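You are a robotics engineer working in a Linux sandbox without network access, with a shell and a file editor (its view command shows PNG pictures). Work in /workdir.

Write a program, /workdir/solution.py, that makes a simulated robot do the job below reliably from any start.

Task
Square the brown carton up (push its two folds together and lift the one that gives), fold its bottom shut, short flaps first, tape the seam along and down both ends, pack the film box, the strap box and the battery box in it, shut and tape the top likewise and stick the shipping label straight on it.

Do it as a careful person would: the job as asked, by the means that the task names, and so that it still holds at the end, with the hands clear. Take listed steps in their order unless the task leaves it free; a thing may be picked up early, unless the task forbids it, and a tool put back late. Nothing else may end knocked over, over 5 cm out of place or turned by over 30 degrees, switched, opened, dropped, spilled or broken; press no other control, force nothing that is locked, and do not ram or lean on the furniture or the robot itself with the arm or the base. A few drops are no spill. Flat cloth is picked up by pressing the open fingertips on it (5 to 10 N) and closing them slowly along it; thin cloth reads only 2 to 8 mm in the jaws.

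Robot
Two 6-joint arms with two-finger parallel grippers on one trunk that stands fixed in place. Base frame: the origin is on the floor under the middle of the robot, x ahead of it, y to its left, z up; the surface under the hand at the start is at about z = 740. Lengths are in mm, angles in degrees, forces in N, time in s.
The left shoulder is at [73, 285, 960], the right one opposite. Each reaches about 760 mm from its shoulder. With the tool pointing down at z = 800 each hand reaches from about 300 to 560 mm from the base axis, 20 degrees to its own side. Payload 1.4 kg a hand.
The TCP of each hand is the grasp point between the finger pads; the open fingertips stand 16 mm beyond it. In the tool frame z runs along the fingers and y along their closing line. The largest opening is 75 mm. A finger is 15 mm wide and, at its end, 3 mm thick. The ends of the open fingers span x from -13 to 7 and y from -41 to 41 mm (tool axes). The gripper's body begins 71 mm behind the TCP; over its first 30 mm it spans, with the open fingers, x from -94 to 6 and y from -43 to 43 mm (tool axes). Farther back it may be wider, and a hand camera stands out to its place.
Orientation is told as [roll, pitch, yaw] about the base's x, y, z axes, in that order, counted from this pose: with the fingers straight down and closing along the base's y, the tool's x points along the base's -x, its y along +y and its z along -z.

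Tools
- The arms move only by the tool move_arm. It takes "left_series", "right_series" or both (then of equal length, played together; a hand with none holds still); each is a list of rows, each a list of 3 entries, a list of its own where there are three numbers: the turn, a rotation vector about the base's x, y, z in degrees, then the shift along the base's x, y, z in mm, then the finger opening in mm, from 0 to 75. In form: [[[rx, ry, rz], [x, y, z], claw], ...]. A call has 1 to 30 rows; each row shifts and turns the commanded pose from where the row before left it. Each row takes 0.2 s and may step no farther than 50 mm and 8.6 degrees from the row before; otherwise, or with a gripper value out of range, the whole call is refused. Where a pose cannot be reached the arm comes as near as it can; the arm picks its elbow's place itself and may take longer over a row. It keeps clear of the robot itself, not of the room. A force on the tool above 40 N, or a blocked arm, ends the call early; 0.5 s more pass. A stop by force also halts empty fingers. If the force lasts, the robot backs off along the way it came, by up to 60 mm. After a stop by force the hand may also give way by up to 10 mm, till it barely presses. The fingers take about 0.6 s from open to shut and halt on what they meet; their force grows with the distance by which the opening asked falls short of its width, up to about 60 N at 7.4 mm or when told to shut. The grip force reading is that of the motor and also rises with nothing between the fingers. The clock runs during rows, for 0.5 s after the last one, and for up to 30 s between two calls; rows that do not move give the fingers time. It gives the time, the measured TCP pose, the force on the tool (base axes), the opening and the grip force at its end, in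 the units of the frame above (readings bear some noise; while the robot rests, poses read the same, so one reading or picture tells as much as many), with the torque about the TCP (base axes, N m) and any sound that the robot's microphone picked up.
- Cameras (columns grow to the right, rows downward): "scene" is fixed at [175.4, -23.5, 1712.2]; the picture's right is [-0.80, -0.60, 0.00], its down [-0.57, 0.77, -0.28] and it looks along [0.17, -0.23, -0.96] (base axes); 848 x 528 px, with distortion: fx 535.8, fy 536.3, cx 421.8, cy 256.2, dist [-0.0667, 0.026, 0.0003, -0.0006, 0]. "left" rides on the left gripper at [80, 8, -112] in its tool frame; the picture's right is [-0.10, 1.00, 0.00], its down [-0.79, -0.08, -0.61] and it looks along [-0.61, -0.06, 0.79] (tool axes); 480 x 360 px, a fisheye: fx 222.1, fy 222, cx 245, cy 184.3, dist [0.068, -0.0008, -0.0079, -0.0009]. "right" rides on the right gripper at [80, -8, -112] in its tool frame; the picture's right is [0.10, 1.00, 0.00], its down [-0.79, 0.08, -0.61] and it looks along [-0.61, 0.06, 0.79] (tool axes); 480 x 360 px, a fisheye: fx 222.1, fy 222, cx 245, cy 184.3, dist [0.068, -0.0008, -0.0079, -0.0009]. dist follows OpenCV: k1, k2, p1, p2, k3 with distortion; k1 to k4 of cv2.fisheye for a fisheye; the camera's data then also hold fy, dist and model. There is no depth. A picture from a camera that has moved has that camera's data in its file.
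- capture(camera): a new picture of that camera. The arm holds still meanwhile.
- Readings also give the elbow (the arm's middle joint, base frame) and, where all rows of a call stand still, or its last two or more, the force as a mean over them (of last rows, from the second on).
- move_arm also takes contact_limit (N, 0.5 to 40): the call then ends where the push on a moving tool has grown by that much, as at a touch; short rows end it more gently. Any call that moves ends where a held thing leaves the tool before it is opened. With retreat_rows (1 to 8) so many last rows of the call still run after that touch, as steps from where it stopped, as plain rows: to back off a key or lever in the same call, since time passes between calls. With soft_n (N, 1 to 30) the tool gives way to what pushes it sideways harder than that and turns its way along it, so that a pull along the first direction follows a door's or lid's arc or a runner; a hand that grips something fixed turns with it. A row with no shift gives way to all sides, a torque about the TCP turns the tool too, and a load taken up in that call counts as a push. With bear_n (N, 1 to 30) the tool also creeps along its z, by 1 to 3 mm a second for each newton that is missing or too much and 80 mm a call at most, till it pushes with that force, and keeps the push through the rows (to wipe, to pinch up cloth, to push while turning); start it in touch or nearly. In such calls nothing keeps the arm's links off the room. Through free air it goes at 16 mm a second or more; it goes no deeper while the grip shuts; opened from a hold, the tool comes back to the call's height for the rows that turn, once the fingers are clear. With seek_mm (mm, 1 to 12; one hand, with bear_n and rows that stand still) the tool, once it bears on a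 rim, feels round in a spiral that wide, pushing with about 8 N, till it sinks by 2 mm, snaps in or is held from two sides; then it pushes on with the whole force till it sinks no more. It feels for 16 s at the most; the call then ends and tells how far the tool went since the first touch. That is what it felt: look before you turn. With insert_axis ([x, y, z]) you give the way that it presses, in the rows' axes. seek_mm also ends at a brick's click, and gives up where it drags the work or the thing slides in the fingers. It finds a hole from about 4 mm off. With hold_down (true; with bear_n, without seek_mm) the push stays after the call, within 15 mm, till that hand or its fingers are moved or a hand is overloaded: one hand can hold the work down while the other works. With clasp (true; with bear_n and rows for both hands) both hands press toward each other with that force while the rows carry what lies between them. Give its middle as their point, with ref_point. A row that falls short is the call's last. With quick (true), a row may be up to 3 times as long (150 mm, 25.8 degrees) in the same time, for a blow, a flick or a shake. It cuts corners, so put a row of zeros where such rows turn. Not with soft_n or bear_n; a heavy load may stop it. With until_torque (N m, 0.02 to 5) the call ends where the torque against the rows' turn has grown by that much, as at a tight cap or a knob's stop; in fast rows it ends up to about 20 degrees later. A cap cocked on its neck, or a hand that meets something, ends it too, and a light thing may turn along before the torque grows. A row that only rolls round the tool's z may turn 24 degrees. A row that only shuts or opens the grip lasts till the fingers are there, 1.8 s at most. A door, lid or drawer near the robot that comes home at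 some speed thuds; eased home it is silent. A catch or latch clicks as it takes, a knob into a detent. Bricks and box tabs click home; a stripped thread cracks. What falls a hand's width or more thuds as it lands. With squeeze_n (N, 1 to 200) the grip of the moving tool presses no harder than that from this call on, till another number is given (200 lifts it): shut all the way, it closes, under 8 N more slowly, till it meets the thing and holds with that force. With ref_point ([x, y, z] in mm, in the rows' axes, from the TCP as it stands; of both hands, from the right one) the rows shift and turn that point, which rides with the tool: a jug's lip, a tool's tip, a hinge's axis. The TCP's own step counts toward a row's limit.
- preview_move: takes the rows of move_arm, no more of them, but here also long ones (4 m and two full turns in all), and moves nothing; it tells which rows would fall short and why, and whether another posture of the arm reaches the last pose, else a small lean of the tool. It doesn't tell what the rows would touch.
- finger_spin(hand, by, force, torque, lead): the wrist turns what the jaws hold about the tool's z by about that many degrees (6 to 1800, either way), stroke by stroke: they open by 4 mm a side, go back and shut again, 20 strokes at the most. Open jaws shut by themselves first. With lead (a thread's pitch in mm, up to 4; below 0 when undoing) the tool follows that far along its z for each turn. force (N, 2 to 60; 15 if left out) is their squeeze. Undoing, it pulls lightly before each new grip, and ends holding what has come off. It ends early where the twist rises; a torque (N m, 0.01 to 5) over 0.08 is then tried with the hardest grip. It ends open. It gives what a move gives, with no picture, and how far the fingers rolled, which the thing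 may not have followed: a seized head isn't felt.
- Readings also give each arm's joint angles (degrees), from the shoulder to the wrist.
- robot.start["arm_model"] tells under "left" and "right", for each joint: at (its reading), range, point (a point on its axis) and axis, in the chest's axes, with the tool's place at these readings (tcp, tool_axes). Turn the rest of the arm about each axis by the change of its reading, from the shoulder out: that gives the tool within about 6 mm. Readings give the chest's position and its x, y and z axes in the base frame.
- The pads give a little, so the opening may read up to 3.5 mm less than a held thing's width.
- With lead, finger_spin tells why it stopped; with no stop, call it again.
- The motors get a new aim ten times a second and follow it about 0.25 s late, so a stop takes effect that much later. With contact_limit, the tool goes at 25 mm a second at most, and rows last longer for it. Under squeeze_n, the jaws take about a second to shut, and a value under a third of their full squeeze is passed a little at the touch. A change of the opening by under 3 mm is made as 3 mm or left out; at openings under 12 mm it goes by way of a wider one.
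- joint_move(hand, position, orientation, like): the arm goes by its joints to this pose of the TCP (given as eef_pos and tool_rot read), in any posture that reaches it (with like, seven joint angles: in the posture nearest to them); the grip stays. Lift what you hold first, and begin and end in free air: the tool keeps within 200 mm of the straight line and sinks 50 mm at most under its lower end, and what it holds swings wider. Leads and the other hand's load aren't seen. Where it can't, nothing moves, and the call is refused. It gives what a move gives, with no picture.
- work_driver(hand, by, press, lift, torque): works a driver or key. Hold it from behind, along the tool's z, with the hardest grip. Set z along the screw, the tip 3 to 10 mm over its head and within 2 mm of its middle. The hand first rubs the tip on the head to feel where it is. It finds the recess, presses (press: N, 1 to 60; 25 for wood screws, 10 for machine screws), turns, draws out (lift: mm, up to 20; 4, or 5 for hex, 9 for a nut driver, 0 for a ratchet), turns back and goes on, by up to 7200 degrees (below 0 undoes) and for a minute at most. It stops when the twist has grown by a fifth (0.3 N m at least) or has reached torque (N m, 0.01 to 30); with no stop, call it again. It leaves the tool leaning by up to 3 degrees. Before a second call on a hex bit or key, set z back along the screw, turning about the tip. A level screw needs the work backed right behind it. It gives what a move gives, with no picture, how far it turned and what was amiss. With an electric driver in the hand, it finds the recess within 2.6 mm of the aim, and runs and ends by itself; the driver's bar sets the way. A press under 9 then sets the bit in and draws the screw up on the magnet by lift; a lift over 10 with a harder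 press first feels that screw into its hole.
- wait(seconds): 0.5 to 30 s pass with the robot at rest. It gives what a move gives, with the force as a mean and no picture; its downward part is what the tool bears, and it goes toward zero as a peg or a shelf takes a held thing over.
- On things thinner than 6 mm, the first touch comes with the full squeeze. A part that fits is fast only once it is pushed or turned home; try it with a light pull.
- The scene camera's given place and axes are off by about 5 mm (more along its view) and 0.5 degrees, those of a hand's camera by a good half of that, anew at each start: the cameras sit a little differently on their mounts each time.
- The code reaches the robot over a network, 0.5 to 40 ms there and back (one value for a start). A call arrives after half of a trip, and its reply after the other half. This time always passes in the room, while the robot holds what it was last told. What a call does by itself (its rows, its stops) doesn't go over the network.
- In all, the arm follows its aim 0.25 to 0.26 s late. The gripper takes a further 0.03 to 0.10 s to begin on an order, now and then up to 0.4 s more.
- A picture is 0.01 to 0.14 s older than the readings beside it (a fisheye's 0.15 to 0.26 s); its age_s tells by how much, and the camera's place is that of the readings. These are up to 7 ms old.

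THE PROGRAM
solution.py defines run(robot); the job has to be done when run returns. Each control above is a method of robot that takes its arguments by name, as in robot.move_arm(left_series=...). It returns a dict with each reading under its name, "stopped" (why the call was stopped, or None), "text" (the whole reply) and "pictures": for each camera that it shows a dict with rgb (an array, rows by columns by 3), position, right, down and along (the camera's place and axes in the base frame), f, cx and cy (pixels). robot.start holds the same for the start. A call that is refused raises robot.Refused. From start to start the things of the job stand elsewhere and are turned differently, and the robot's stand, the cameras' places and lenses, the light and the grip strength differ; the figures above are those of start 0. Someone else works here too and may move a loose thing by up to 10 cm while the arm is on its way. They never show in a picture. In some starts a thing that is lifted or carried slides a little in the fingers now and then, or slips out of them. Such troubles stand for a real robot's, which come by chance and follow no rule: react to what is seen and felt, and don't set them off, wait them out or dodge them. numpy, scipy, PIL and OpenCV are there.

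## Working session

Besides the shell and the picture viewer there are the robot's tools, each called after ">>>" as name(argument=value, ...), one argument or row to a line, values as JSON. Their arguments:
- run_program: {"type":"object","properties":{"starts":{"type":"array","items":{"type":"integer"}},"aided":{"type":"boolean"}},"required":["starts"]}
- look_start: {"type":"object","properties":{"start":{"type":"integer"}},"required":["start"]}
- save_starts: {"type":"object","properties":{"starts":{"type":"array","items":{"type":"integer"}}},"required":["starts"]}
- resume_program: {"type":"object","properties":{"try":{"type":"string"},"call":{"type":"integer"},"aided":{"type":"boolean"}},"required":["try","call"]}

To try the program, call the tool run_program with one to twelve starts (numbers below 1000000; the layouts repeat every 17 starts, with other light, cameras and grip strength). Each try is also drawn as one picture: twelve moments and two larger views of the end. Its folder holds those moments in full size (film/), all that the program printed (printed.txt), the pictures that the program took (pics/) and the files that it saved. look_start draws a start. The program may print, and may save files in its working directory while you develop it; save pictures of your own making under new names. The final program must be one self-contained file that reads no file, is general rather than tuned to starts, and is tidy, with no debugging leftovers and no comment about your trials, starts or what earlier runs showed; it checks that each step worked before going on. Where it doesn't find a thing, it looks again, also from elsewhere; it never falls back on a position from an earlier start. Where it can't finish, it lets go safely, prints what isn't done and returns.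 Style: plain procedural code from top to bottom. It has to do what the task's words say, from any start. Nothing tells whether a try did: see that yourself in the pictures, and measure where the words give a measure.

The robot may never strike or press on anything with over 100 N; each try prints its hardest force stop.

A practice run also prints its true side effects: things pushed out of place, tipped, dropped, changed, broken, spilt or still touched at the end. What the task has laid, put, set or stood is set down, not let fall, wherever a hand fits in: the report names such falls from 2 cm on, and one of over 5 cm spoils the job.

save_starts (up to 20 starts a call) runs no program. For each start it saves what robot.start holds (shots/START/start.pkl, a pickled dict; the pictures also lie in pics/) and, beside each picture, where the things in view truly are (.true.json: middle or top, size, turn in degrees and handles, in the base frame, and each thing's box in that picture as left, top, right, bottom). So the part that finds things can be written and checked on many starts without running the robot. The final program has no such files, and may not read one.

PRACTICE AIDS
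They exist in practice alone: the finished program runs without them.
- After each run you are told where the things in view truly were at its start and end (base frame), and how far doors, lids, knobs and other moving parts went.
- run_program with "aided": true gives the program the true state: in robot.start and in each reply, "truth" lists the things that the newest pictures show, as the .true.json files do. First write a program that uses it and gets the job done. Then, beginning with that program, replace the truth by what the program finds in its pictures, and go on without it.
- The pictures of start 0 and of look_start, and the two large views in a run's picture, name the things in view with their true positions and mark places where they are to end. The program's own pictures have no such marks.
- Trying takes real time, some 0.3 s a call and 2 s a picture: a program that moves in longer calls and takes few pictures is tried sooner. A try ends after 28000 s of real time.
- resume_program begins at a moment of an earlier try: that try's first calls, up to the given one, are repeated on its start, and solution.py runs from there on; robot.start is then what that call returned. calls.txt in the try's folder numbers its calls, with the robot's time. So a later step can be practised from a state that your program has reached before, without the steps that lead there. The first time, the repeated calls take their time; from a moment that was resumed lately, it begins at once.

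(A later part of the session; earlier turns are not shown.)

```bash
cd /workdir/w; cat tst1.py; grep -n "def draw_box" -A60 job.py | head -100; grep -n "def box_room" -A30 job.py
```

```text
"""quick trial: steep label grips and drawn boxes"""
import job,dbg;from job import *
def T(n):
    take('scene');t=D.truth.get(n);return t and (I(t['centre']),t['yaw'],t.get('tilt'))
def draws():
    for n in BOXES:
        find(n);draw_box(n);park();print('   after',T(n))
def label():
    D.slope=(39,45,51,57)[int(S.robot.start['left_eef_pos'][0]*10)%4];S.hinge=UPRIGHT;old=S.carton;S.carton=vec(430,-300,0)
    try: fetch_label()
    finally: S.carton=old
    travel(left=at_label(vec(462,-180,-90),LID,S.label_roll,-38,65,20));print('   held',T('shipping label'),width('left'));shot('held',130,c=vec(462,-180,890))
def run(robot):
    job.STEPS[2:]=[('draw',draws),('label',label)]
    dbg.begin(job,robot,99,True,True)
1040:def draw_box(name):
1041-    """Presses the shut fingertips on a box that no grip reaches, and draws it to where it lies freer and nearer."""
1042-    def ways(h, roll, heading):
1043-        top, along = vec(*S.things[name][:2], TABLE + BOXES[name][1][2]), Rz(heading)[:, 0]
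1044-        R = eased(h, tip(top + 30 * UP, rpy(0, 0, azimuth(h, top)) @ Rz(roll), -7 * UP))[1]
1045-        stages = (0, 30, 0, 0), (0, 0, 0, 0), (0, 0, 0, 7), (0, 0, 3, 7), (100, 0, 3, 7), (100, 30, 0, 0)
1046-        return [tip(top + far * along + up * UP, R, pull * along - down * UP, 0) for far, up, pull, down in stages]
1047-
1048-    def merit(how):
1049-        h, _, heading = how
1050-        places = [S.things[name] + Rz(heading) @ vec(far, 0, 0) for far in (30, 65, 100)]
1051-        free = min(*[box_room(name, p) + 10 for p in places], places[-1][0] - S.edges[0] - 50, 30)
1052-        reach = min(leeway(h, way, name) for way in ways(*how))
1053-        return min(free, reach) - (np.hypot(*(places[-1] - S.arm[h][0])[:2]) - 520).clip(0) / 4
1054-
1055-    how = max(product(HANDS, (0, 90, -90), range(0, 360, 20)), key=merit)
1056-    print(' draw', name, how, round(merit(how)))  # DEV
1057-    h = how[0]
1058-    check(leeway(h, ways(*how)[1], name) > -15, 'the %s is out of reach' % name)
1059-    above, *drawing = ways(*how)
1060-    travel(**{h: above})
1061-    move(speed=10, rest=2, **{h: drawing[:2]})
1062-    show(h)  # DEV
1063-    move(speed=10, rest=2, **{h: drawing[2:4]})
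1064-    show(h)  # DEV
1065-    move(speed=15, **{h: drawing[4]})
1066-
1067-
1068-def relay(name):
1069-    """A hand, a grip and a free spot with which a box gets into the reach of the packing grip."""
1070-    def ease(h, turn, lean, off, roll):
1071-        free = min(access(h, name, place + (0, 0, turn), lean, off, roll), 25)
1072-        return free - abs(lean) / 10 - off / 10 - abs(roll) / 3
1073-
1074-    size, place = BOXES[name][1], S.things[name]
1075-    near = int(S.edges[0])
1076-    grid = product(range(max(near + 60, 270), near + 330, 30), range(-480, 181, 30), range(0, 180, 30))
1077-    spots = [vec(x, y, yaw) for x, y, yaw in grid if 250 < np.hypot(x - 60, y + 300) < 545]
1078-    spots = [(packing_grip(name, p)[0], p) for p in spots if box_room(name, p) > 22]
1079-    spots = sorted(spots, key=lambda t: -t[0])[:150]
1080-    grips = list(product((0, 180), (-30, -15, 0, 15, 30, 40, 50), (0, size[0] / 2 - 18), (-20, -10, 0, 10, 20)))
1081-    plans = []
1082-    for h in HANDS:
1083-        for taking, turn, lean, off, roll in sorted((ease(h, *how), *how) for how in grips)[-2:]:
1084-            for (again, free), end in product(spots if taking > -20 else (), (0, 180)):
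1085-                goal = free + (0, 0, end)
1086-                merit = min(taking + 5, again, access(h, name, goal, lean, off, 0), 25)
1087-                plans.append((merit - np.linalg.norm((goal - place)[:2]) / 100, h, turn, (lean, off, roll), goal))
1088-    return max(plans, key=lambda plan: plan[0], default=(-99, None, None, None, None))
1089-
1090-
1091-def pick_box(h, name, turn, how):
1092-    """Takes a box across its breadth. If a finger lands on the box, tries a little to either side.
1093-    A box that stands on its edge is tipped flat first."""
1094-    def way(up, aside=0, claw=None):
1095-        place = S.things[name]
1096-        return at_box(name, place + Rz(place[2]) @ vec(0, aside, turn), *how, up, claw)
1097-
1098-    breadth, height = BOXES[name][1][1:]
1099-    look = at_box(name, S.things[name] + (0, 0, turn), min(how[0], 15), *how[1:], 70 + max(how[0], 0) / 2, 75)
1100-    travel(**{h: eased(h, look)})
1034:def box_room(name, place):
1035-    length, breadth = BOXES[name][1][:2]
1036-    outline = block(np.linspace(-0.5, 0.5, 5) * length, np.linspace(-0.5, 0.5, 3) * breadth, (0,))
1037-    return room(frame_of(place, TABLE)(outline), handled=name)
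1038-
1039-
1040-def draw_box(name):
1041-    """Presses the shut fingertips on a box that no grip reaches, and draws it to where it lies freer and nearer."""
1042-    def ways(h, roll, heading):
1043-        top, along = vec(*S.things[name][:2], TABLE + BOXES[name][1][2]), Rz(heading)[:, 0]
1044-        R = eased(h, tip(top + 30 * UP, rpy(0, 0, azimuth(h, top)) @ Rz(roll), -7 * UP))[1]
1045-        stages = (0, 30, 0, 0), (0, 0, 0, 0), (0, 0, 0, 7), (0, 0, 3, 7), (100, 0, 3, 7), (100, 30, 0, 0)
1046-        return [tip(top + far * along + up * UP, R, pull * along - down * UP, 0) for far, up, pull, down in stages]
1047-
1048-    def merit(how):
1049-        h, _, heading = how
1050-        places = [S.things[name] + Rz(heading) @ vec(far, 0, 0) for far in (30, 65, 100)]
1051-        free = min(*[box_room(name, p) + 10 for p in places], places[-1][0] - S.edges[0] - 50, 30)
1052-        reach = min(leeway(h, way, name) for way in ways(*how))
1053-        return min(free, reach) - (np.hypot(*(places[-1] - S.arm[h][0])[:2]) - 520).clip(0) / 4
1054-
1055-    how = max(product(HANDS, (0, 90, -90), range(0, 360, 20)), key=merit)
1056-    print(' draw', name, how, round(merit(how)))  # DEV
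1057-    h = how[0]
1058-    check(leeway(h, ways(*how)[1], name) > -15, 'the %s is out of reach' % name)
1059-    above, *drawing = ways(*how)
1060-    travel(**{h: above})
1061-    move(speed=10, rest=2, **{h: drawing[:2]})
1062-    show(h)  # DEV
1063-    move(speed=10, rest=2, **{h: drawing[2:4]})
1064-    show(h)  # DEV
```

```bash
cd /workdir/runs; ls -d 128_*; for d in 128_start370 128_start372 128_start373; do echo == $d; cut -c1-200 $d/log.txt | head -70; done
```

```text
128_start360
128_start363
128_start366
128_start367
128_start370
128_start371
128_start372
128_start373
== 128_start370
== step 0 call 0 t 0.0
  see carton scene [566 -280 -23] q0.97 0  [575 -266 742] -114.0 0
  see carton scene [566 -280 -23] q0.97 0  [575 -266 742] -114.0 0
  see carton scene [566 -280 -23] q0.98 0 
calibration [ 566.2 -267.2  -23.4  292.9  986.3 -929.4  265.4] 0.2514621752543083
== step 1 call 52 t 83.6
  see label scene [504 116 20] q0.82  true [513 119 815] -69.0
  see tape gun scene [506 -664 12] q0.79  
  see film box scene [672 -55 -22] q0.82  true [681 -52 759] -22.0
  see strap box scene [406 -75 -21] q0.95  true [413 -71 760] -21.0
  see battery box scene [380 44 -66] q0.83  true [387 47 755] 114.0
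== step 2 call 54 t 85.6
  see film box scene [672 -55 -22] q0.83  true [681 -52 759] -22.0
 draw film box ('left', 90, 180) 1
 l tip[664 -61 777] err[-8 -6 1][0 1 -1] F[-8 4 12] w0.0
STOP row 11 (left hand): the force on the tool passed its limit at 40 N 
Trying to draw: an arm was stopped on its way.
END t 122.1 calls 67
== 128_start372
== step 0 call 0 t 0.0
  see carton scene [498 -110 -8] q0.97 0 
  see carton scene [498 -110 -8] q0.98 0 
  see carton scene [498 -110 -8] q0.98 0 
calibration [ 506.4 -103.2   -9.2  346.5 1042.9 -782.4  412.7] 0.2002433205347951
== step 1 call 52 t 82.8
  see label scene [645 185 10] q0.75  true [651 192 815] -80.0
  see tape gun scene [559 -519 11] q0.74  
  see film box scene [679 54 25] q0.81  true [684 59 759] 25.0
  see strap box scene [434 127 -30] q0.91 on its edge true [438 132 760] -30.0
  see battery box scene [484 286 -55] q0.69  true [488 291 755] -56.0
== step 2 call 54 t 84.4
  see film box scene [678 55 25] q0.82  true [684 59 759] 25.0
 draw film box ('left', 0, 160) -10
 l tip[676 50 778] err[-2 -5 2][0 0 0] F[-7 2 10] w0.0
 l tip[549 101 742] err[-34 11 -34][3 8 0] F[8 -3 3] w0.0
   after ('[684 59 759]', 25.0, 0)
  see strap box scene [386 146 -26] q0.57 on its edge true [391 150 760] -27.0
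  see strap box left [410 376 0] q0.00  below true [391 150 760] -27.0
  see strap box left [916 126 84] q-0.20  true [391 150 760] -27.0
  see strap box right [404 -84 82] q-0.00  below true [391 150 760] -27.0
  see strap box right [861 35 -34] q0.23 on its edge true [391 150 760] -27.0
  see strap box right [436 -33 -7] q0.03  below true [391 150 760] -27.0
  see strap box right [886 -335 13] q0.36  true [391 150 760] -27.0
  see strap box left [397 377 0] q0.00  below true [391 150 760] -27.0
  see strap box left [1000 -230 -27] q-0.53  true [391 150 760] -27.0
 draw strap box ('left', 0, 0) 30
 l tip[380 143 779] err[-6 -3 1][-1 1 -1] F[2 -2 12] w0.0
 l tip[496 141 779] err[9 -5 2][-1 -2 0] F[-12 2 8] w0.0
   after ('[506 149 760]', -26.0, 0)
  see battery box scene [484 286 -55] q0.68  true [488 291 755] -56.0
 draw battery box ('left', 0, 80) 30
 l tip[480 277 768] err[-4 -9 1][-2 0 0] F[0 0 12] w0.0
 l tip[502 389 769] err[1 3 1][0 -1 0] F[-10 -5 7] w0.0
   after ('[511 400 755]', -56.0, 0)
== step 3 call 98 t 188.6
  see label scene [645 185 10] q0.75  true [651 192 815] -80.0
label (90, 51) -10
  see label left [533 305 22] q0.00  true [651 192 815] -80.0
  see label scene [645 185 10] q0.75  true [651 192 815] -80.0
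 l tip[602 179 825] err[-1 1 10][3 -1 1] F[-11 0 7] w1.9
    label  bawa=178 lewa=2 [510 -98 742] -99.0 0
UNREACH left [560. 171. 970.] [ 21.  62.  14.  91.  98. -60.]
 l tip[560 170 922] err[-4 -1 -33][0 2 0] F[-10 2 -2] w0.0
   held ('[452 -184 873]', 179.0, 41) 0.0
    held  bawa=178 lewa=2 [510 -98 742] -99.0 0
The carton is packed, taped and labelled.
END t 250.5 calls 126
== 128_start373
== step 0 call 0 t 0.0
  see carton scene [394 -69 1] q0.98 0  [392 -61 742] -90.0 0
  see carton scene [394 -69 1] q0.98 0  [392 -61 742] -90.0 0
  see carton scene [394 -69 1] q0.98 0  [392 -61 742] -90.0 0
calibration [ 384.9  -62.6    0.2  243.7  938.3 -779.   417.3] 0.25799925855507067
== step 1 call 52 t 85.0
  see label scene [532 210 34] q0.85  true [540 213 815] -56.0
  see tape gun scene [456 -514 12] q0.80  
  see film box scene [582 89 3] q0.87  true [590 92 759] 1.0
  see strap box scene [384 104 -8] q0.92  true [390 106 760] -8.0
  see battery box scene [388 229 63] q0.79  true [395 232 755] 62.0
== step 2 call 54 t 86.8
  see film box scene [583 89 3] q0.87  true [590 92 759] 1.0
 draw film box ('left', 0, 160) 10
 l tip[574 87 777] err[-9 -2 2][0 1 -1] F[-6 1 11] w0.0
 l tip[488 119 778] err[0 -5 2][-1 0 0] F[8 -3 8] w0.0
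   after ('[505 124 759]', -3.0, 0)
  see strap box scene [385 104 -8] q0.94  true [390 106 760] -8.0
 draw strap box ('right', -90, 160) -18
Trying to draw: the strap box is out of reach.
END t 114.7 calls 64
```

```bash
cd /workdir/runs; for d in 128_start360 128_start363 128_start366 128_start367 128_start371; do echo == $d; sed -n '/== step 2/,$p' $d/log.txt | grep -v "^  see" | cut -c1-160 | head -50; done
```

```text
== 128_start360
== step 2 call 54 t 84.7
 draw film box ('left', 0, 100) 10
 l tip[531 39 778] err[-9 1 2][0 1 -1] F[-1 1 12] w0.0
 l tip[523 135 780] err[1 -3 4][-1 0 0] F[6 -5 8] w0.0
   after ('[523 131 759]', -100.0, 0)
 draw strap box ('left', 90, 40) 30
 l tip[366 62 777] err[-9 0 0][0 1 -1] F[1 0 12] w0.0
 l tip[454 129 779] err[1 2 1][1 0 0] F[-7 1 8] w0.0
   after ('[461 127 760]', 147.0, 0)
 draw battery box ('left', 90, 80) 30
 l tip[532 226 769] err[-5 -2 1][0 1 -1] F[-4 -1 12] w0.0
 l tip[556 333 770] err[1 5 2][1 0 0] F[-10 -3 7] w0.0
   after ('[561 332 755]', 84.0, 0)
== step 3 call 86 t 170.1
label (-90, 45) -8
 l tip[632 189 834] err[12 -5 19][-2 -4 -1] F[-3 0 2] w0.3
    label  lewa=2 [458 -169 742] -97.0 0
UNREACH left [583. 222. 970.] [-0. 63. 14. 87. 76. 56.]
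 l tip[575 219 924] err[-12 1 -31][0 4 0] F[-9 0 -1] w0.3
   held ('[453 -176 884]', -179.0, 38) 0.3
    held  bawa=178 lewa=2 [458 -169 742] -97.0 0
The carton is packed, taped and labelled.
END t 217.0 calls 109
== 128_start363
== step 2 call 54 t 84.5
 draw film box ('right', 90, 280) 21
 r tip[567 -32 775] err[-7 0 -1][-1 1 0] F[-5 -2 10] w0.0
 r tip[596 -133 776] err[4 -1 1][0 -1 0] F[9 5 7] w0.0
   after ('[605 -133 759]', -140.0, 0)
 draw strap box ('right', 0, 120) 5
 r tip[365 -5 778] err[-5 3 0][1 1 1] F[2 2 11] w0.0
 r tip[318 83 779] err[-1 3 2][1 0 0] F[-5 -11 8] w0.0
   after ('[336 75 760]', -82.0, 0)
 draw battery box ('right', 0, 280) 12
 r tip[233 45 768] err[-8 1 1][0 1 1] F[-1 1 12] w0.0
 r tip[257 -57 769] err[-1 -1 1][0 0 0] F[1 7 8] w0.0
   after ('[275 -58 755]', 142.0, 0)
== step 3 call 84 t 161.9
label (90, 39) -4
 l tip[463 99 828] err[9 -2 13][0 -3 1] F[-1 0 3] w0.2
    label  lewa=2 [400 -207 742] -90.0 0
 l tip[417 98 956] err[3 -3 1][-1 -1 0] F[-4 4 -2] w0.2
   held ('[465 -180 878]', 179.0, 38) 0.2
    held  bawa=178 lewa=2 [400 -207 742] -90.0 0
PARKLAG left [-2 6 11]
The carton is packed, taped and labelled.
END t 208.2 calls 107
== 128_start366
== step 2 call 54 t 85.9
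 draw film box ('right', 90, 280) 27
 r tip[471 108 777] err[-4 -2 2][-1 0 0] F[3 2 12] w0.0
 r tip[494 12 778] err[1 2 2][1 -1 0] F[6 6 8] w0.0
   after ('[496 10 759]', 173.0, 0)
 draw strap box ('left', -90, 160) 23
 l tip[333 185 763] err[-12 8 -14][3 2 0] F[1 1 2] w0.0
 l tip[216 228 768] err[-34 17 -9][4 6 -1] F[2 -3 -1] w0.0
   after ('[187 184 760]', 40.0, 0)
 draw battery box ('left', 90, 120) 30
 l tip[344 277 765] err[-9 -2 -2][-1 2 0] F[0 1 13] w0.0
 l tip[296 368 767] err[-6 2 -1][1 0 0] F[4 -4 6] w0.0
   after ('[313 364 755]', -166.0, 0)
== step 3 call 84 t 164.4
label (90, 39) -4
 l tip[420 230 828] err[10 -2 13][0 -4 1] F[-6 0 6] w0.4
    label  lewa=2 [290 -83 742] -90.0 0
 l tip[369 232 951] err[-1 -4 -4][0 0 -1] F[-5 1 -2] w0.4
   held ('[468 -179 879]', 180.0, 39) 0.4
    held  bawa=178 lewa=2 [290 -83 742] -90.0 0
The carton is packed, taped and labelled.
END t 220.4 calls 109
== 128_start367
== step 2 call 54 t 85.5
 draw film box ('left', 0, 120) 15
 l tip[598 -37 779] err[-4 -1 4][0 0 0] F[-2 1 12] w0.0
 l tip[553 47 781] err[2 -4 5][-1 -1 -1] F[5 -5 8] w0.0
   after ('[564 45 759]', 20.0, 0)
 draw strap box ('left', 0, 60) 18
 l tip[453 -21 780] err[-8 1 2][1 1 1] F[2 -1 12] w0.0
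 l tip[505 63 781] err[-7 -2 4][-1 1 0] F[-4 -3 6] w0.0
   after ('[501 46 760]', 103.0, 0)
 draw battery box ('left', 0, 80) 30
 l tip[431 113 769] err[-3 2 1][1 0 1] F[-1 0 12] w0.0
 l tip[450 213 771] err[-1 2 3][1 0 0] F[5 -4 8] w0.0
   after ('[458 206 755]', 75.0, 0)
== step 3 call 83 t 163.6
label (90, 51) -10
STOP row 2 (left hand): the force on the tool passed its limit at 40 N 
 l tip[588 180 835] err[0 0 0][0 0 0] F[-1 -1 1] w0.2
    label  lewa=2 [546 -250 742] -102.0 0
 l tip[542 205 960] err[6 0 5][0 -2 0] F[-7 3 -3] w0.2
   held ('[466 -175 880]', -180.0, 39) 0.2
    held  bawa=178 lewa=2 [546 -250 742] -102.0 0
The carton is packed, taped and labelled.
END t 220.3 calls 111
== 128_start371
== step 2 call 54 t 85.0
 draw film box ('left', 0, 100) 29
 l tip[434 42 776] err[-4 -2 0][-1 1 -2] F[-2 2 11] w0.0
 l tip[417 145 776] err[-3 2 1][0 0 0] F[6 -7 8] w0.0
   after ('[410 143 759]', -24.0, 0)
 draw strap box ('left', -90, 40) 20
 l tip[284 105 777] err[-4 6 -1][2 1 1] F[1 2 13] w0.0
 l tip[366 164 777] err[0 0 0][0 0 0] F[-8 -3 8] w0.0
   after ('[357 156 760]', -102.0, 0)
 draw battery box ('left', 90, 60) 30
 l tip[266 268 768] err[-10 3 1][0 2 0] F[-2 -3 20] w0.0
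 l tip[327 355 768] err[1 3 1][1 0 0] F[-6 -5 10] w0.0
   after ('[328 351 755]', 173.0, 0)
== step 3 call 83 t 159.4
label (90, 57) -14
STOP row 1 (left hand): the force on the tool passed its limit at 40 N 
 l tip[411 277 836] err[0 0 0][0 0 0] F[0 0 1] w0.3
    label  lewa=2 [274 -119 742] -89.0 0
 l tip[368 298 953] err[4 1 -2][0 0 1] F[-4 1 -2] w0.3
   held ('[453 -179 881]', -179.0, 38) 0.3
    held  bawa=178 lewa=2 [274 -119 742] -89.0 0
The carton is packed, taped and labelled.
END t 216.1 calls 111
```

```bash
cd /workdir/w; wc -l job.py core.py see.py; sed -n 985,1034p job.py; sed -n 1100,1260p job.py
```

```text
 1362 job.py
  368 core.py
  321 see.py
 2051 total
            tilt_over(lying_place(), 129, 38, HALF_WIDTH)
        elif astray(lying_place()):
            slide_to(lying_place(), TABLE + 70)
        else:
            tilt_over(S.work, HALF_WIDTH, 21, 55)
    raise Trouble('it keeps falling back')


def work_place(wanted=(430, -180)):
    """Where, near the wanted place, the carton can stand and turn freely, with both hands reaching it."""
    def merit(place):
        ways = [('left', at_short_flap('left', place, -25, 55, 25)), ('left', at_short_flap('left', place, 22, -34, 8)),
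                ('left', at_long_flap(place, 1, 0)), ('right', at_roller(place, -150, -40, 108)),
                ('left', clasp('left', vec(*place[:2], 792), 0, 0, 50, 124))]
        reach = min(leeway(h, way) for h, way in ways)
        lying = frame_of(place, TABLE)(block(np.linspace(-125, 100, 6), (-HALF_LENGTH, HALF_LENGTH), (0,)))
        free = min(room(vec(*place[:2], TABLE)[None]) - 145, room(lying) - 20, 10)
        return min(free, reach) - np.hypot(*(place[:2] - wanted)) / 12

    distances = {max(min(x, S.edges[0] + 240), S.edges[0] + 95, 400) for x in range(400, 451, 10)}
    return max((vec(x, y, 0) for x in distances for y in range(-180, -330, -10)), key=merit)


# ------------------------------------------------------------------ packing
def at_box(name, place, lean=0, off=0, roll=0, up=0, claw=None):
    """A hand across a box, its camera toward the box's yaw. With lean its fingers point away from there."""
    Q = Rz(place[2]) @ Rx(roll)
    p = vec(*place[:2], TABLE + BOXES[name][1][2] - 3) + Q @ vec(off, 0, up)
    return at(p, Q @ frame((-sin(lean), 0, -cos(lean)), x=(1, 0, 0)), claw=claw)


def access(h, name, place, *how):
    """The leeway of a hand at a box and on its way up from there."""
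    least = leeway(h, at_box(name, place, *how), name)
    if least < 3:
        return least - 50
    low = at_box(name, place, *how, 60)
    return min(least, *[leeway(h, at(*between(low, raised(h, low), t)), name) for t in (0, 0.25, 0.5)])


def packing_grip(name, place):
    """The right hand's best upright grip, as the carton needs it: its merit, the turn of the box's yaw, and how."""
    def merit(turn, how):
        return min(access('right', name, place + (0, 0, turn), *how), 30) - abs(how[2]) / 3

    hows = [(0, 22 if name == 'battery box' else -8, roll) for roll in (-12, 0, 12)]
    return max((merit(turn, how), turn, how) for turn in (0, 180) for how in hows)


def box_room(name, place):
    travel(**{h: eased(h, look)})
    check(still_there(h, name), 'the %s has moved' % name)
    for aside in (0, 8, -8):
        move(speed=15, rest=1, **{h: [way(35, aside), way(0, aside)]})
        if lag(h)[2] < 10:
            break
        show(h)  # DEV
    show(h)  # DEV
    grip(3, **{h: breadth - 12})
    if width(h) < breadth - 6:
        grip(3, **{h: height - 12})
        if holds(h, height - 5, height + 3):
            tipped = [at_box(name, S.things[name] + (0, 0, turn), *how[:2], roll, 3) for roll in (50, -50)]
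            move(turn=4, rest=2, **{h: max(tipped, key=lambda w: leeway(h, w, name))})
            raise Trouble('the %s stood on its edge' % name)
    check(holds(h, breadth - 6, breadth + 6), 'the %s is not in the fingers' % name)
    S.load[h] = (1.5, vec(0, 0, 15))
    move(speed=15, rest=1, **{h: way(50)})
    show(h)  # DEV


def set_box_down(h, name, goal, lean, off, roll=0):
    def way(up):
        return at_box(name, goal, lean, off, roll, up)

    travel(**{h: way(50)})
    move(speed=12, **{h: way(10)})
    S.load[h] = None
    move(speed=6, rest=1, **{h: way(0)})
    grip(2, **{h: 75})
    move(speed=20, **{h: way(60)})
    S.things[name] = goal


def berth(name):
    """A box's place in the carton and the height of its underside. The two long boxes lie side by side
    on the floor and the small one across them, all clear of the short flaps' sweep."""
    x, turn, floor = {'film box': (39, 90, 748), 'strap box': (-39, 90, 748), 'battery box': (-11, 0, 788)}[name]
    return vec(*frame_of(S.carton)(x, 0, 0)[:2], S.carton[2] + turn), floor


def put_in(name):
    """Lowers the held box between the flaps into its berth, and lets go once it is felt to be down."""
    size, W, Z = BOXES[name][1], frame_of(S.carton), Rz(S.carton[2])
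    top = berth(name)[1] + size[2]
    if name == 'battery box':
        ways = [at(W(x, 2, z), Z @ DOWN) for x, z in ((-38, 975), (-38, 845), (-33, top + 10), (-33, top - 3))]
    else:
        side = 1 if name == 'film box' else -1
        stages = ((0, -12, 975, 0), (18, -12, 880, 6), (30, -8, 838, 10), (33, -3, 820, 10),
                  (33, -3, top + 15, 10), (33, -3, top + 3, 10))
        ways = [at(W(side * x, y, z), Z @ Ry(-side * roll) @ rpy(0, 0, 90)) for x, y, z, roll in stages]
    ways[0] = eased('right', ways[0])
    approach(right=ways[0])
    move(speed=10, right=ways[1:-1])
    S.load['right'] = None
    move(speed=6, rest=1, right=ways[-1])
    show('right'); shot('in')  # DEV
    check(holds('right', size[1] - 6, size[1] + 6), 'the %s has slipped out' % name)
    check(lag('right')[2] < 16, 'the %s does not go down' % name)
    grip(2, right=size[1] + 8)
    move(speed=15, right=ways[-2::-1])


def is_packed(name):
    travel(right=eased('right', at(frame_of(S.carton)(0, -12, 1010), rpy(0, 0, S.carton[2] + 90))))
    pic, (place, floor) = glance('right'), berth(name)
    found, quality = locate(pic, box_shape(name, floor), place, 40, 18)
    versus(name, found, quality, pic); print('   berth', I(place))  # DEV
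    return quality > 0.4


def fetch_box(names):
    """Takes whichever of these boxes is the handiest in the packing grip, and tells its name and how it was taken.
    A box that is out of that grip's reach is brought nearer first; a carton that is in the way is slid aside."""
    for _ in range(4):
        find(*names)
        (merit, turn, how), name = max((packing_grip(name, S.things[name]), name) for name in names)
        if merit >= 8:
            print(' direct', name, round(merit), turn, how)  # DEV
            pick_box('right', name, turn, how)
            return name, turn, how
        (merit, h, turn, how, goal), name = max(((relay(name), name) for name in names), key=lambda plan: plan[0][0])
        print(' relay', name, round(merit), h, turn, how, goal)  # DEV
        aside = work_place((400, -320))
        if merit < 10 and astray(aside):
            stand_at(aside)
        else:
            check(merit > -15, 'the %s is out of reach' % name)
            pick_box(h, name, turn, how)
            set_box_down(h, name, goal, *how[:2])
    raise Trouble('no box can be brought into reach')


def pack(*names):
    see_standing()
    if not (S.fetched and is_packed(S.fetched)):
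        name, turn, how = fetch_box([name for name in names if name in S.things])
        S.fetched = name
        try:
            put_in(name)
        except Trouble:
            if holds('right', BOXES[name][1][1] - 6, BOXES[name][1][1] + 6):
                set_box_down('right', name, S.things[name] + (0, 0, turn), *how)
            raise
    del S.things[S.fetched]
    S.fetched, S.work = None, work_place()


# ------------------------------------------------------------------ the label, and tidying up
def at_label(place, z, roll, along, up, slope, claw=None):
    """The left fingers above and below a label that lies at place and height z, so far along it."""
    return tip(frame_of(place, z)(along, 0, up), rpy(0, slope - 90, place[2]) @ Rz(roll), claw=claw)


def label_goal():
    return vec(*frame_of(S.carton)(32, 0, 0)[:2], S.carton[2] - 90)


def fetch_label():
    """Pinches the end of the label that stands out of the feeder, with the fingers as level as the reach allows,
    and peels it off. If they feel the feeder's bar under it, they take it nearer its end."""
    def way(roll, slope, along, up, claw=None):
        return at_label(S.things['label'], FEEDER, roll, along, up, slope - (along + 42) / 6 + up / 8, claw)

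    def merit(how):
        taking = [leeway('left', way(*how, along, up), 'label') for along, up in ((-42, 0), (-76, 8), (-76, 45))]
        return min(*taking, leeway('left', at_label(label_goal(), LID, how[0], -38, 12, 20)), 15) - how[1] / 2

    find('label')
    how = max(product((90, -90), range(15, 40, 3)), key=merit)
    if D.slope: how = max(product((90, -90), [D.slope]), key=merit)  # DEV
    print('label', how, round(merit(how)))  # DEV
    travel(left=eased('left', way(how[0], 40, -76, 80, 40)))
    check(still_there('left', 'label'), 'the label has moved')
    move(speed=15, left=way(*how, -80, 45))
    move(speed=10, left=[way(*how, -76, 6), way(*how, -42, 0)])
    for along in (-42, -49, -56):
        move(rest=2, left=way(*how, along, 0, 16))
        grip(3, left=0)
        show('left'); shot('label', 130, c=vec(*S.things['label'][:2], 815))  # DEV
        if width('left') < 2:
            break
    check(width('left') < 2, 'the fingers have caught the feeder')
    move(speed=8, left=[way(*how, -76, 8), way(*how, -82, 45)])
    move(speed=15, left=way(*how, -82, 140))
    show('left')  # DEV
    park()
    sheet = SHAPES['label']['face up'][1:]
    check(locate(take('scene'), sheet, S.things['label'], 40, 24)[1] < 0.4, 'it is still on the feeder')
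    S.label_roll = how[0]


def see_label(near, rise, slope):
    """Looks along the label from the right hand. Its left end is so high above the carton."""
    travel(right=eased('right', at(frame_of(S.carton)(32, -70, 1010), rpy(0, 0, S.carton[2] + 90), claw=75)))
    sheet = np.array([(x * cos(slope), y, UPRIGHT + rise - (x + 57) * sin(slope))
                      for x in (-57, 57) for y in (-38, 38)])
    pic = glance('right')
    place, quality = locate(pic, [('paper', [sheet])], near, 40, 24)
    versus('label', place, quality, pic); print('   goal', I(near)); crop(pic, vec(*near[:2], 850), 130, 'lab', overlay(pic, [('white', [sheet])], place))  # DEV
```

```bash
cd /workdir/runs; ls 128_start372 128_start372/film 128_start370/film; cut -c1-220 128_start372/calls.txt | sed -n 54,70p; cut -c1-220 128_start370/calls.txt | sed -n 54,70p
```

```text
128_start370/film:
00_0s.png
01_5s.png
02_12s.png
03_26s.png
04_36s.png
05_52s.png
06_71s.png
07_84s.png
08_86s.png
09_97s.png
10_108s.png
11_122s.png

128_start372:
D.pkl
calls.txt
film
film.png
log.txt
pics
printed.txt
s01_label.png
s02_held.png
solution.py

128_start372/film:
00_0s.png
01_12s.png
02_37s.png
03_64s.png
04_83s.png
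05_102s.png
06_114s.png
07_143s.png
08_169s.png
09_189s.png
10_219s.png
11_251s.png
54 84.4 s capture
55 88.3 s capture
56 95.7 s move_arm
57 97.2 s move_arm
58 99.7 s move_arm
59 101.6 s move_arm
60 104.7 s move_arm
61 106.0 s move_arm
62 107.7 s move_arm
63 113.8 s move_arm
64 113.8 s capture
65 113.9 s capture
66 118.2 s move_arm
67 119.3 s move_arm
68 119.3 s capture
69 123.2 s move_arm
70 126.0 s move_arm
54 85.6 s capture
55 89.5 s capture
56 96.9 s move_arm
57 99.4 s move_arm
58 102.1 s move_arm
59 104.3 s move_arm
60 107.0 s move_arm
61 107.7 s joint_move
62 108.4 s joint_move
63 109.7 s move_arm
64 111.1 s move_arm
65 113.0 s move_arm
66 119.5 s move_arm
67 122.1 s move_arm
```

```bash
cd /workdir/w; cat core.py
```

```text
"""Squares a carton up, shuts and tapes its bottom, packs three boxes, shuts and tapes its top, and labels it.

The arms are soft, so all moves are planned on a model of their joints: the command leads the wanted pose by what load
and friction will take from it, and a push is made by commanding the give that belongs to that force. Arms and cameras
are calibrated first, on the flat carton and the table's edges. Things are found by fitting coloured solids to pictures.
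Each of the STEPS at the end looks first and raises Trouble if it has not worked; run() then lets go and does it again.

Lengths are in mm, angles in degrees and forces in N.
A place is (x, y, yaw). The carton's own y runs along its seam, the tape gun's own x from its handle to its roller.
A waypoint is (position, rotation matrix, wrench that the tool exerts, finger opening or None to keep it).
A shape is a list of layers (colour, convex solids), of which a later one hides an earlier one.
"""
from contextlib import suppress
from itertools import chain, product

import cv2
import numpy as np
from scipy.spatial.transform import Rotation


class State:
    """What the program knows about the robot and the job.

    robot, reply, heard    the robot, its last reply, and the sounds that it has heard
    arm, errors, teal      the calibration: each arm's model, each camera's errors, and the table's colour in it
    aim, sent              each hand's last waypoint, and the pose that was commanded for it
    last, drag             each arm's last planned joint angles, and which way their friction acts
    claw, load             each hand's commanded opening, and the weight and centre of what it carries
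    height, parking        the height at which hands cross the table, and where they wait
    edges, work            the table's near, far, right and left edge, and the place at which the carton is shut
    carton, shape, bare    the carton's place, the shape in which it was last seen, and the table that showed within it
    angle                  the angle between its side walls and the table, while it lies
    hinge, flaps           the height of its upper flaps' creases, and how far these flaps are folded in
    caught                 whether the short flaps may have caught on the long ones
    springy                the side (1 left, -1 right, 0 none) whose short flap springs back above level
    things, lies, glanced  the places of the loose things, how each lies, and where a hand's camera last saw it
    gun_home, gun_astray   where the tape gun belongs, and whether it may lie elsewhere
    hub                    how broad the gun's hub looked when it was taken
    fetched, label_roll    the box that is being packed, and the roll of the left hand while it holds the label
    """


class Trouble(Exception):
    """Something is not as it should be."""


def check(condition, trouble):
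    if not condition:
        raise Trouble(trouble)


S = State()
HANDS = ('left', 'right')
SIDE = {'left': 1, 'right': -1}
TABLE, TABLE_SIZE = 740.0, (695, 1195)
HALF_WIDTH, HALF_LENGTH = 79, 114  # of the squared carton
BOTTOM_UP, UPRIGHT = TABLE + 177, TABLE + 106  # heights of its upper creases; bottom up it stands on its open flaps
LID, FEEDER, HANDLE = UPRIGHT + 2, TABLE + 75, TABLE + 29  # heights of its shut top, the label, and the gun's handle


# ------------------------------------------------------------------ geometry
def vec(*a):
    return np.array(a, float)


def unit(v):
    return np.asarray(v, float) / np.linalg.norm(v)


def sin(a):
    return np.sin(np.radians(a))


def cos(a):
    return np.cos(np.radians(a))


def atan(y, x):
    return np.degrees(np.arctan2(y, x))


def turned(v):
    return Rotation.from_rotvec(np.radians(v)).as_matrix()


def turn_of(R):
    return np.degrees(Rotation.from_matrix(R).as_rotvec())


def Rx(a):
    return np.array([[1, 0, 0], [0, cos(a), -sin(a)], [0, sin(a), cos(a)]])


def Ry(a):
    return np.array([[cos(a), 0, sin(a)], [0, 1, 0], [-sin(a), 0, cos(a)]])


def Rz(a):
    return np.array([[cos(a), -sin(a), 0], [sin(a), cos(a), 0], [0, 0, 1]])


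UP = vec(0, 0, 1)
DOWN = np.diag([-1.0, 1, -1])


def rpy(roll, pitch, yaw=0):
    """The tool's axes for an orientation as the robot tells it."""
    return Rz(yaw) @ Ry(pitch) @ Rx(roll) @ DOWN


def frame(z, x=None, y=None):
    """The axes with this z, and with their x or y as near as can be to the given one."""
    z = unit(z)
    x = np.cross(y, z) if x is None else np.asarray(x, float)
    x = unit(x - z * (x @ z))
    return np.array([x, np.cross(z, x), z]).T


# ------------------------------------------------------------------ the arms
Q_LOW = vec(-148, -88, 2, -88, 2, -118)
Q_HIGH = vec(173, 118, 175, 88, 178, 118)
WRIST = vec(44, 0, 166.3)
UPPER, FORE, BEND = 264.0, np.hypot(245, 60), atan(60, 245)
FLANGE = np.array([[0, 0, 1.0], [0, 1, 0], [-1, 0, 0]])
STIFFNESS = vec(80, 80, 80, 10, 10, 10)  # N m per radian
FRICTION = vec(0.36, 1.2, 1.05, 1.05, 1.05, 1.05)  # degrees by which each joint trails
FLEX = 0.35  # mm per N that the joints' readings do not show


def arm_model(h, errors=np.zeros(12)):
    """An arm's place, its tilt and its joints' zeros, given how these differ from the drawing."""
    return vec(60, 300 * SIDE[h], 960) + errors[:3], turned(errors[3:6]), errors[6:12]


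DRAWING = {h: arm_model(h) for h in HANDS}


def links(h, q, arm=None):
    """Points on the six joints' axes, those axes, and the tool's pose."""
    base, tilt, zeros = arm or S.arm[h]
    s, q = -SIDE[h], q + zeros
    Z = tilt @ Rz(s * q[0])
    shoulder = base + Z @ vec(20, 0, 0)
    elbow = shoulder + Z @ Ry(q[1]) @ vec(0, 0, UPPER)
    knuckle = elbow + Z @ Ry(q[1] + q[2] - 90) @ vec(245, 0, 60)
    R4 = Z @ Ry(q[1] + q[2] - 90 + q[3])
    wrist = knuckle + 74 * R4[:, 0]
    R = R4 @ Rz(SIDE[h] * (q[4] - 90)) @ Rx(s * q[5]) @ FLANGE
    points = np.array([base, shoulder, elbow, knuckle, wrist, wrist])
    axes = np.array([s * Z[:, 2], Z[:, 1], Z[:, 1], Z[:, 1], SIDE[h] * R4[:, 2], s * R[:, 2]])
    return points, axes, wrist + R @ WRIST, R


def fk(h, q, arm=None):
    return links(h, q, arm)[2:]


def ik(h, p, R):
    """Joint angles for a pose, and how many degrees they keep from their ends."""
    base, tilt, zeros = S.arm[h]
    s = -SIDE[h]
    W = (p - R @ WRIST - base) @ tilt
    a = atan(W[1], W[0])
    local = Rz(-a) @ tilt.T @ R
    d = local[:, 2]
    side = np.degrees(np.arcsin(np.clip(d[1], -1, 1)))
    dip = (atan(-d[2], d[0]) + 120) % 360 - 120
    u, v = np.hypot(W[0], W[1]) - 20 - 74 * cos(dip), W[2] + 74 * sin(dip)
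    D = np.hypot(u, v)
    inner = np.degrees(np.arccos(np.clip((UPPER ** 2 + FORE ** 2 - D * D) / (2 * UPPER * FORE), -1, 1)))
    lift = np.degrees(np.arccos(np.clip((UPPER ** 2 + D * D - FORE ** 2) / (2 * UPPER * D), -1, 1)))
    q2, q3 = atan(u, v) - lift, 180 - inner + BEND
    M = (Ry(dip) @ Rz(side)).T @ local @ FLANGE.T
    q = vec(s * a, q2, q3, dip - (q2 + q3 - 90), 90 + SIDE[h] * side, s * atan(M[2, 1], M[1, 1])) - zeros
    return q, min((q - Q_LOW).min(), (Q_HIGH - q).min(), (UPPER + FORE - D) * 0.8)


def margin(h, way):
    return ik(h, way[0], way[1])[1]


def azimuth(h, p):
    return atan(p[1] - 300 * SIDE[h], p[0] - 60)


def eased(h, way, heading=None):
    """The waypoint, with the fingers leaning outward, or toward the heading, as far as its reach asks."""
    axis = Rz(azimuth(h, way[0]) if heading is None else heading) @ vec(0, -1, 0)
    leaning = [(way[0], turned(axis * a) @ way[1], *way[2:]) for a in range(0, 60, 4)]
    return next((w for w in leaning if margin(h, w) > 4), max(leaning, key=lambda w: margin(h, w)))


def give(h, q, wrench):
    """How far the soft joints yield (degrees) while the tool exerts a wrench about its TCP."""
    points, axes, p, R = links(h, q)
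    moments = np.cross((p - points) / 1000, wrench[:3]) + wrench[3:]
    return np.degrees((axes * moments).sum(1) / STIFFNESS)


def read_pose(h):
    """A hand's pose as the robot reads it."""
    return np.array(S.reply[h + '_eef_pos']), rpy(*S.reply[h + '_tool_rot'])


def pose(h):
    """A hand's pose by the calibrated model."""
    return fk(h, joints(h))


def joints(h):
    return np.array(S.reply[h + '_joint angles'])[[0, 1, 3, 4, 5, 6]]


def width(h):
    return S.reply[h + '_width']


def at(p, R, point=(0, 0, 0), push=(0, 0, 0), claw=None):
    """A waypoint: the tool's point (tool axes) is at p and pushes with that force."""
    arm, push = R @ vec(*point), vec(*push)
    return vec(*p) - arm + FLEX * push, R, np.r_[push, np.cross(arm / 1000, push)], claw


def tip(p, R, push=(0, 0, 0), claw=None, side=0):
    """A waypoint for the fingertips, or with side for one of them."""
    return at(p, R, (0, side, 16), push, claw)


def start_arms(robot):
    S.robot, S.reply, S.arm = robot, robot.start, dict(DRAWING)
    S.sent, S.aim, S.drag, S.claw, S.load, S.last = {}, {}, {}, {}, {}, {}
    S.height, S.heard = 1010, []
    for h in HANDS:
        S.claw[h], S.load[h] = float(np.clip(width(h), 0, 75)), None
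        take_reading(h)


def take_reading(h):
    S.sent[h], S.aim[h] = read_pose(h), (*pose(h), np.zeros(6), None)
    S.drag[h], S.last[h] = np.zeros(6), joints(h)


def command(h, q, wrench):
    """The pose to ask for, so that the arm comes to q against its load and its joints' friction."""
    if S.load[h] is not None:
        weight, centre = S.load[h]
        wrench = wrench + np.r_[weight * UP, np.cross(fk(h, q)[1] @ centre / 1000, weight * UP)]
    q = q + give(h, q, wrench)
    S.drag[h] = np.clip(S.drag[h] + (q - S.last[h]) * 5, -1, 1)
    S.last[h] = q
    q = q + S.drag[h] * FRICTION
    q[2] = max(q[2], BEND + 6)
    return fk(h, np.clip(q, Q_LOW + 0.5, Q_HIGH - 0.5), DRAWING[h])


def start_afresh(h):
    """After a stop the commanded pose is not known exactly, so it is set anew to where the hand is."""
    take_reading(h)
    p, R = command(h, joints(h), np.zeros(6))
    angles = Rotation.from_matrix(R @ DOWN).as_euler('xyz', degrees=True)
    with suppress(S.robot.Refused):
        S.reply = S.robot.joint_move(hand=h, position=p.tolist(), orientation=angles.tolist(),
                                     like=S.reply[h + '_joint angles'])
        S.sent[h] = (p, R)


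def softness(h, way, direction):
    """By how many mm the hand gives for each newton with which it pushes."""
    q = ik(h, *way[:2])[0]
    return np.linalg.norm(fk(h, q + give(h, q, np.r_[direction, 0, 0, 0]))[0] - fk(h, q)[0])


def rows_needed(a, b, speed, turn):
    far = max(np.linalg.norm(b[0] - a[0]) / speed, np.linalg.norm(turn_of(b[1] @ a[1].T)) / turn)
    return max(1, int(np.ceil(far - 1e-6)))


def between(a, b, t):
    return a[0] + (b[0] - a[0]) * t, turned(turn_of(b[1] @ a[1].T) * t) @ a[1]


def move(speed=30, turn=6, rest=0, swing=False, options={}, **ways):
    """Takes each hand through its waypoints, in straight lines or (swing) by its joints.
    Speed and turn are per row."""
    ways = {h: [w] if isinstance(w, tuple) else list(w) for h, w in ways.items()}
    rows = {h: [] for h in ways}
    sent = dict(S.sent)
    for k in range(max(map(len, ways.values()))):
        goal = {h: w[min(k, len(w) - 1)] for h, w in ways.items()}
        ends = {h: (ik(h, *S.aim[h][:2])[0], ik(h, *goal[h][:2])[0]) for h in ways}
        n = max(rows_needed(S.aim[h], goal[h], speed, turn) for h in ways)
        if swing:
            n = max([n] + [int(abs(b - a).max() / turn) for a, b in ends.values()])
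        for h in ways:
            S.claw[h] = S.claw[h] if goal[h][3] is None else float(goal[h][3])
            if margin(h, goal[h]) < -1: print('UNREACH', h, goal[h][0].round(), ends[h][1].round())  # DEV
        for t in np.arange(1, n + 1) / n:
            step = {}
            for h in ways:
                a, b = ends[h]
                q = a + (b - a) * t if swing else ik(h, *between(S.aim[h], goal[h], t))[0]
                step[h] = command(h, q, S.aim[h][2] + (goal[h][2] - S.aim[h][2]) * t)
            parts = max(rows_needed(sent[h], step[h], 48, 8.3) for h in ways)
            for h in ways:
                rows[h] += [(*between(sent[h], step[h], (i + 1) / parts), S.claw[h]) for i in range(parts)]
            sent.update(step)
        S.aim.update(goal)
    for h in ways:
        rows[h] += rows[h][-1:] * rest
    play(rows, options)


def play(rows, options):
    """Sends rows of poses to the robot, as steps and in calls of the allowed length."""
    for first in range(0, max(map(len, rows.values())), 30):
        series, sent = {}, dict(S.sent)
        for h in rows:
            series[h + '_series'] = []
            for p, R, claw in rows[h][first:first + 30]:
                series[h + '_series'].append([turn_of(R @ sent[h][1].T).tolist(), (p - sent[h][0]).tolist(), claw])
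                sent[h] = (p, R)
        S.reply, S.sent = S.robot.move_arm(**series, **options), sent
        S.heard += [line for line in S.reply['text'].split('\n') if line.startswith('heard')]
        if S.reply['stopped'] or 'out of reach' in S.reply['text']:
            print('STOP', str(S.reply['stopped'] or [l for l in S.reply['text'].split('\n') if 'out of reach' in l]).replace('stopped in ', '').split('(the readings')[0].split('; the commanded')[0])  # DEV
            for h in HANDS:
                start_afresh(h)
            raise Trouble('an arm was stopped on its way')


def raised(h, way):
    return eased(h, (vec(*way[0][:2], max(way[0][2], S.height)), way[1], np.zeros(6), None))


def travel(speed=20, **ways):
    """Up, across above everything on the table, and down to the waypoint."""
    low = {h: raised(h, S.aim[h]) for h in ways if S.aim[h][0][2] < S.height - 5}
    high = {h: (*raised(h, w)[:3], w[3]) for h, w in ways.items()}
    if low:
        move(speed=35, **low)
    move(speed=45, turn=8, swing=True, **high)
    if any(w[0][2] < S.height for w in ways.values()):
        move(speed=speed, **ways)


def grip(rest=2, **claws):
    """Opens or shuts the fingers. If a stop halts them, they are told once more."""
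    with suppress(Trouble):
        return move(rest=rest, **{h: (*S.aim[h][:3], claw) for h, claw in claws.items()})
    move(rest=rest, **{h: S.aim[h] for h in claws})


def shifted(h, d, claw=None):
    return S.aim[h][0] + d, S.aim[h][1], np.zeros(6), claw


def wait(seconds):
    S.reply = S.robot.wait(seconds=seconds)


def fingertips(h):
    p, R = pose(h)
    return p + 16 * R[:, 2]


def together(*steps):
    """Turns a row of steps for both hands into each hand's waypoints."""
    return {h: [step[h] for step in steps] for h in steps[0]}
```

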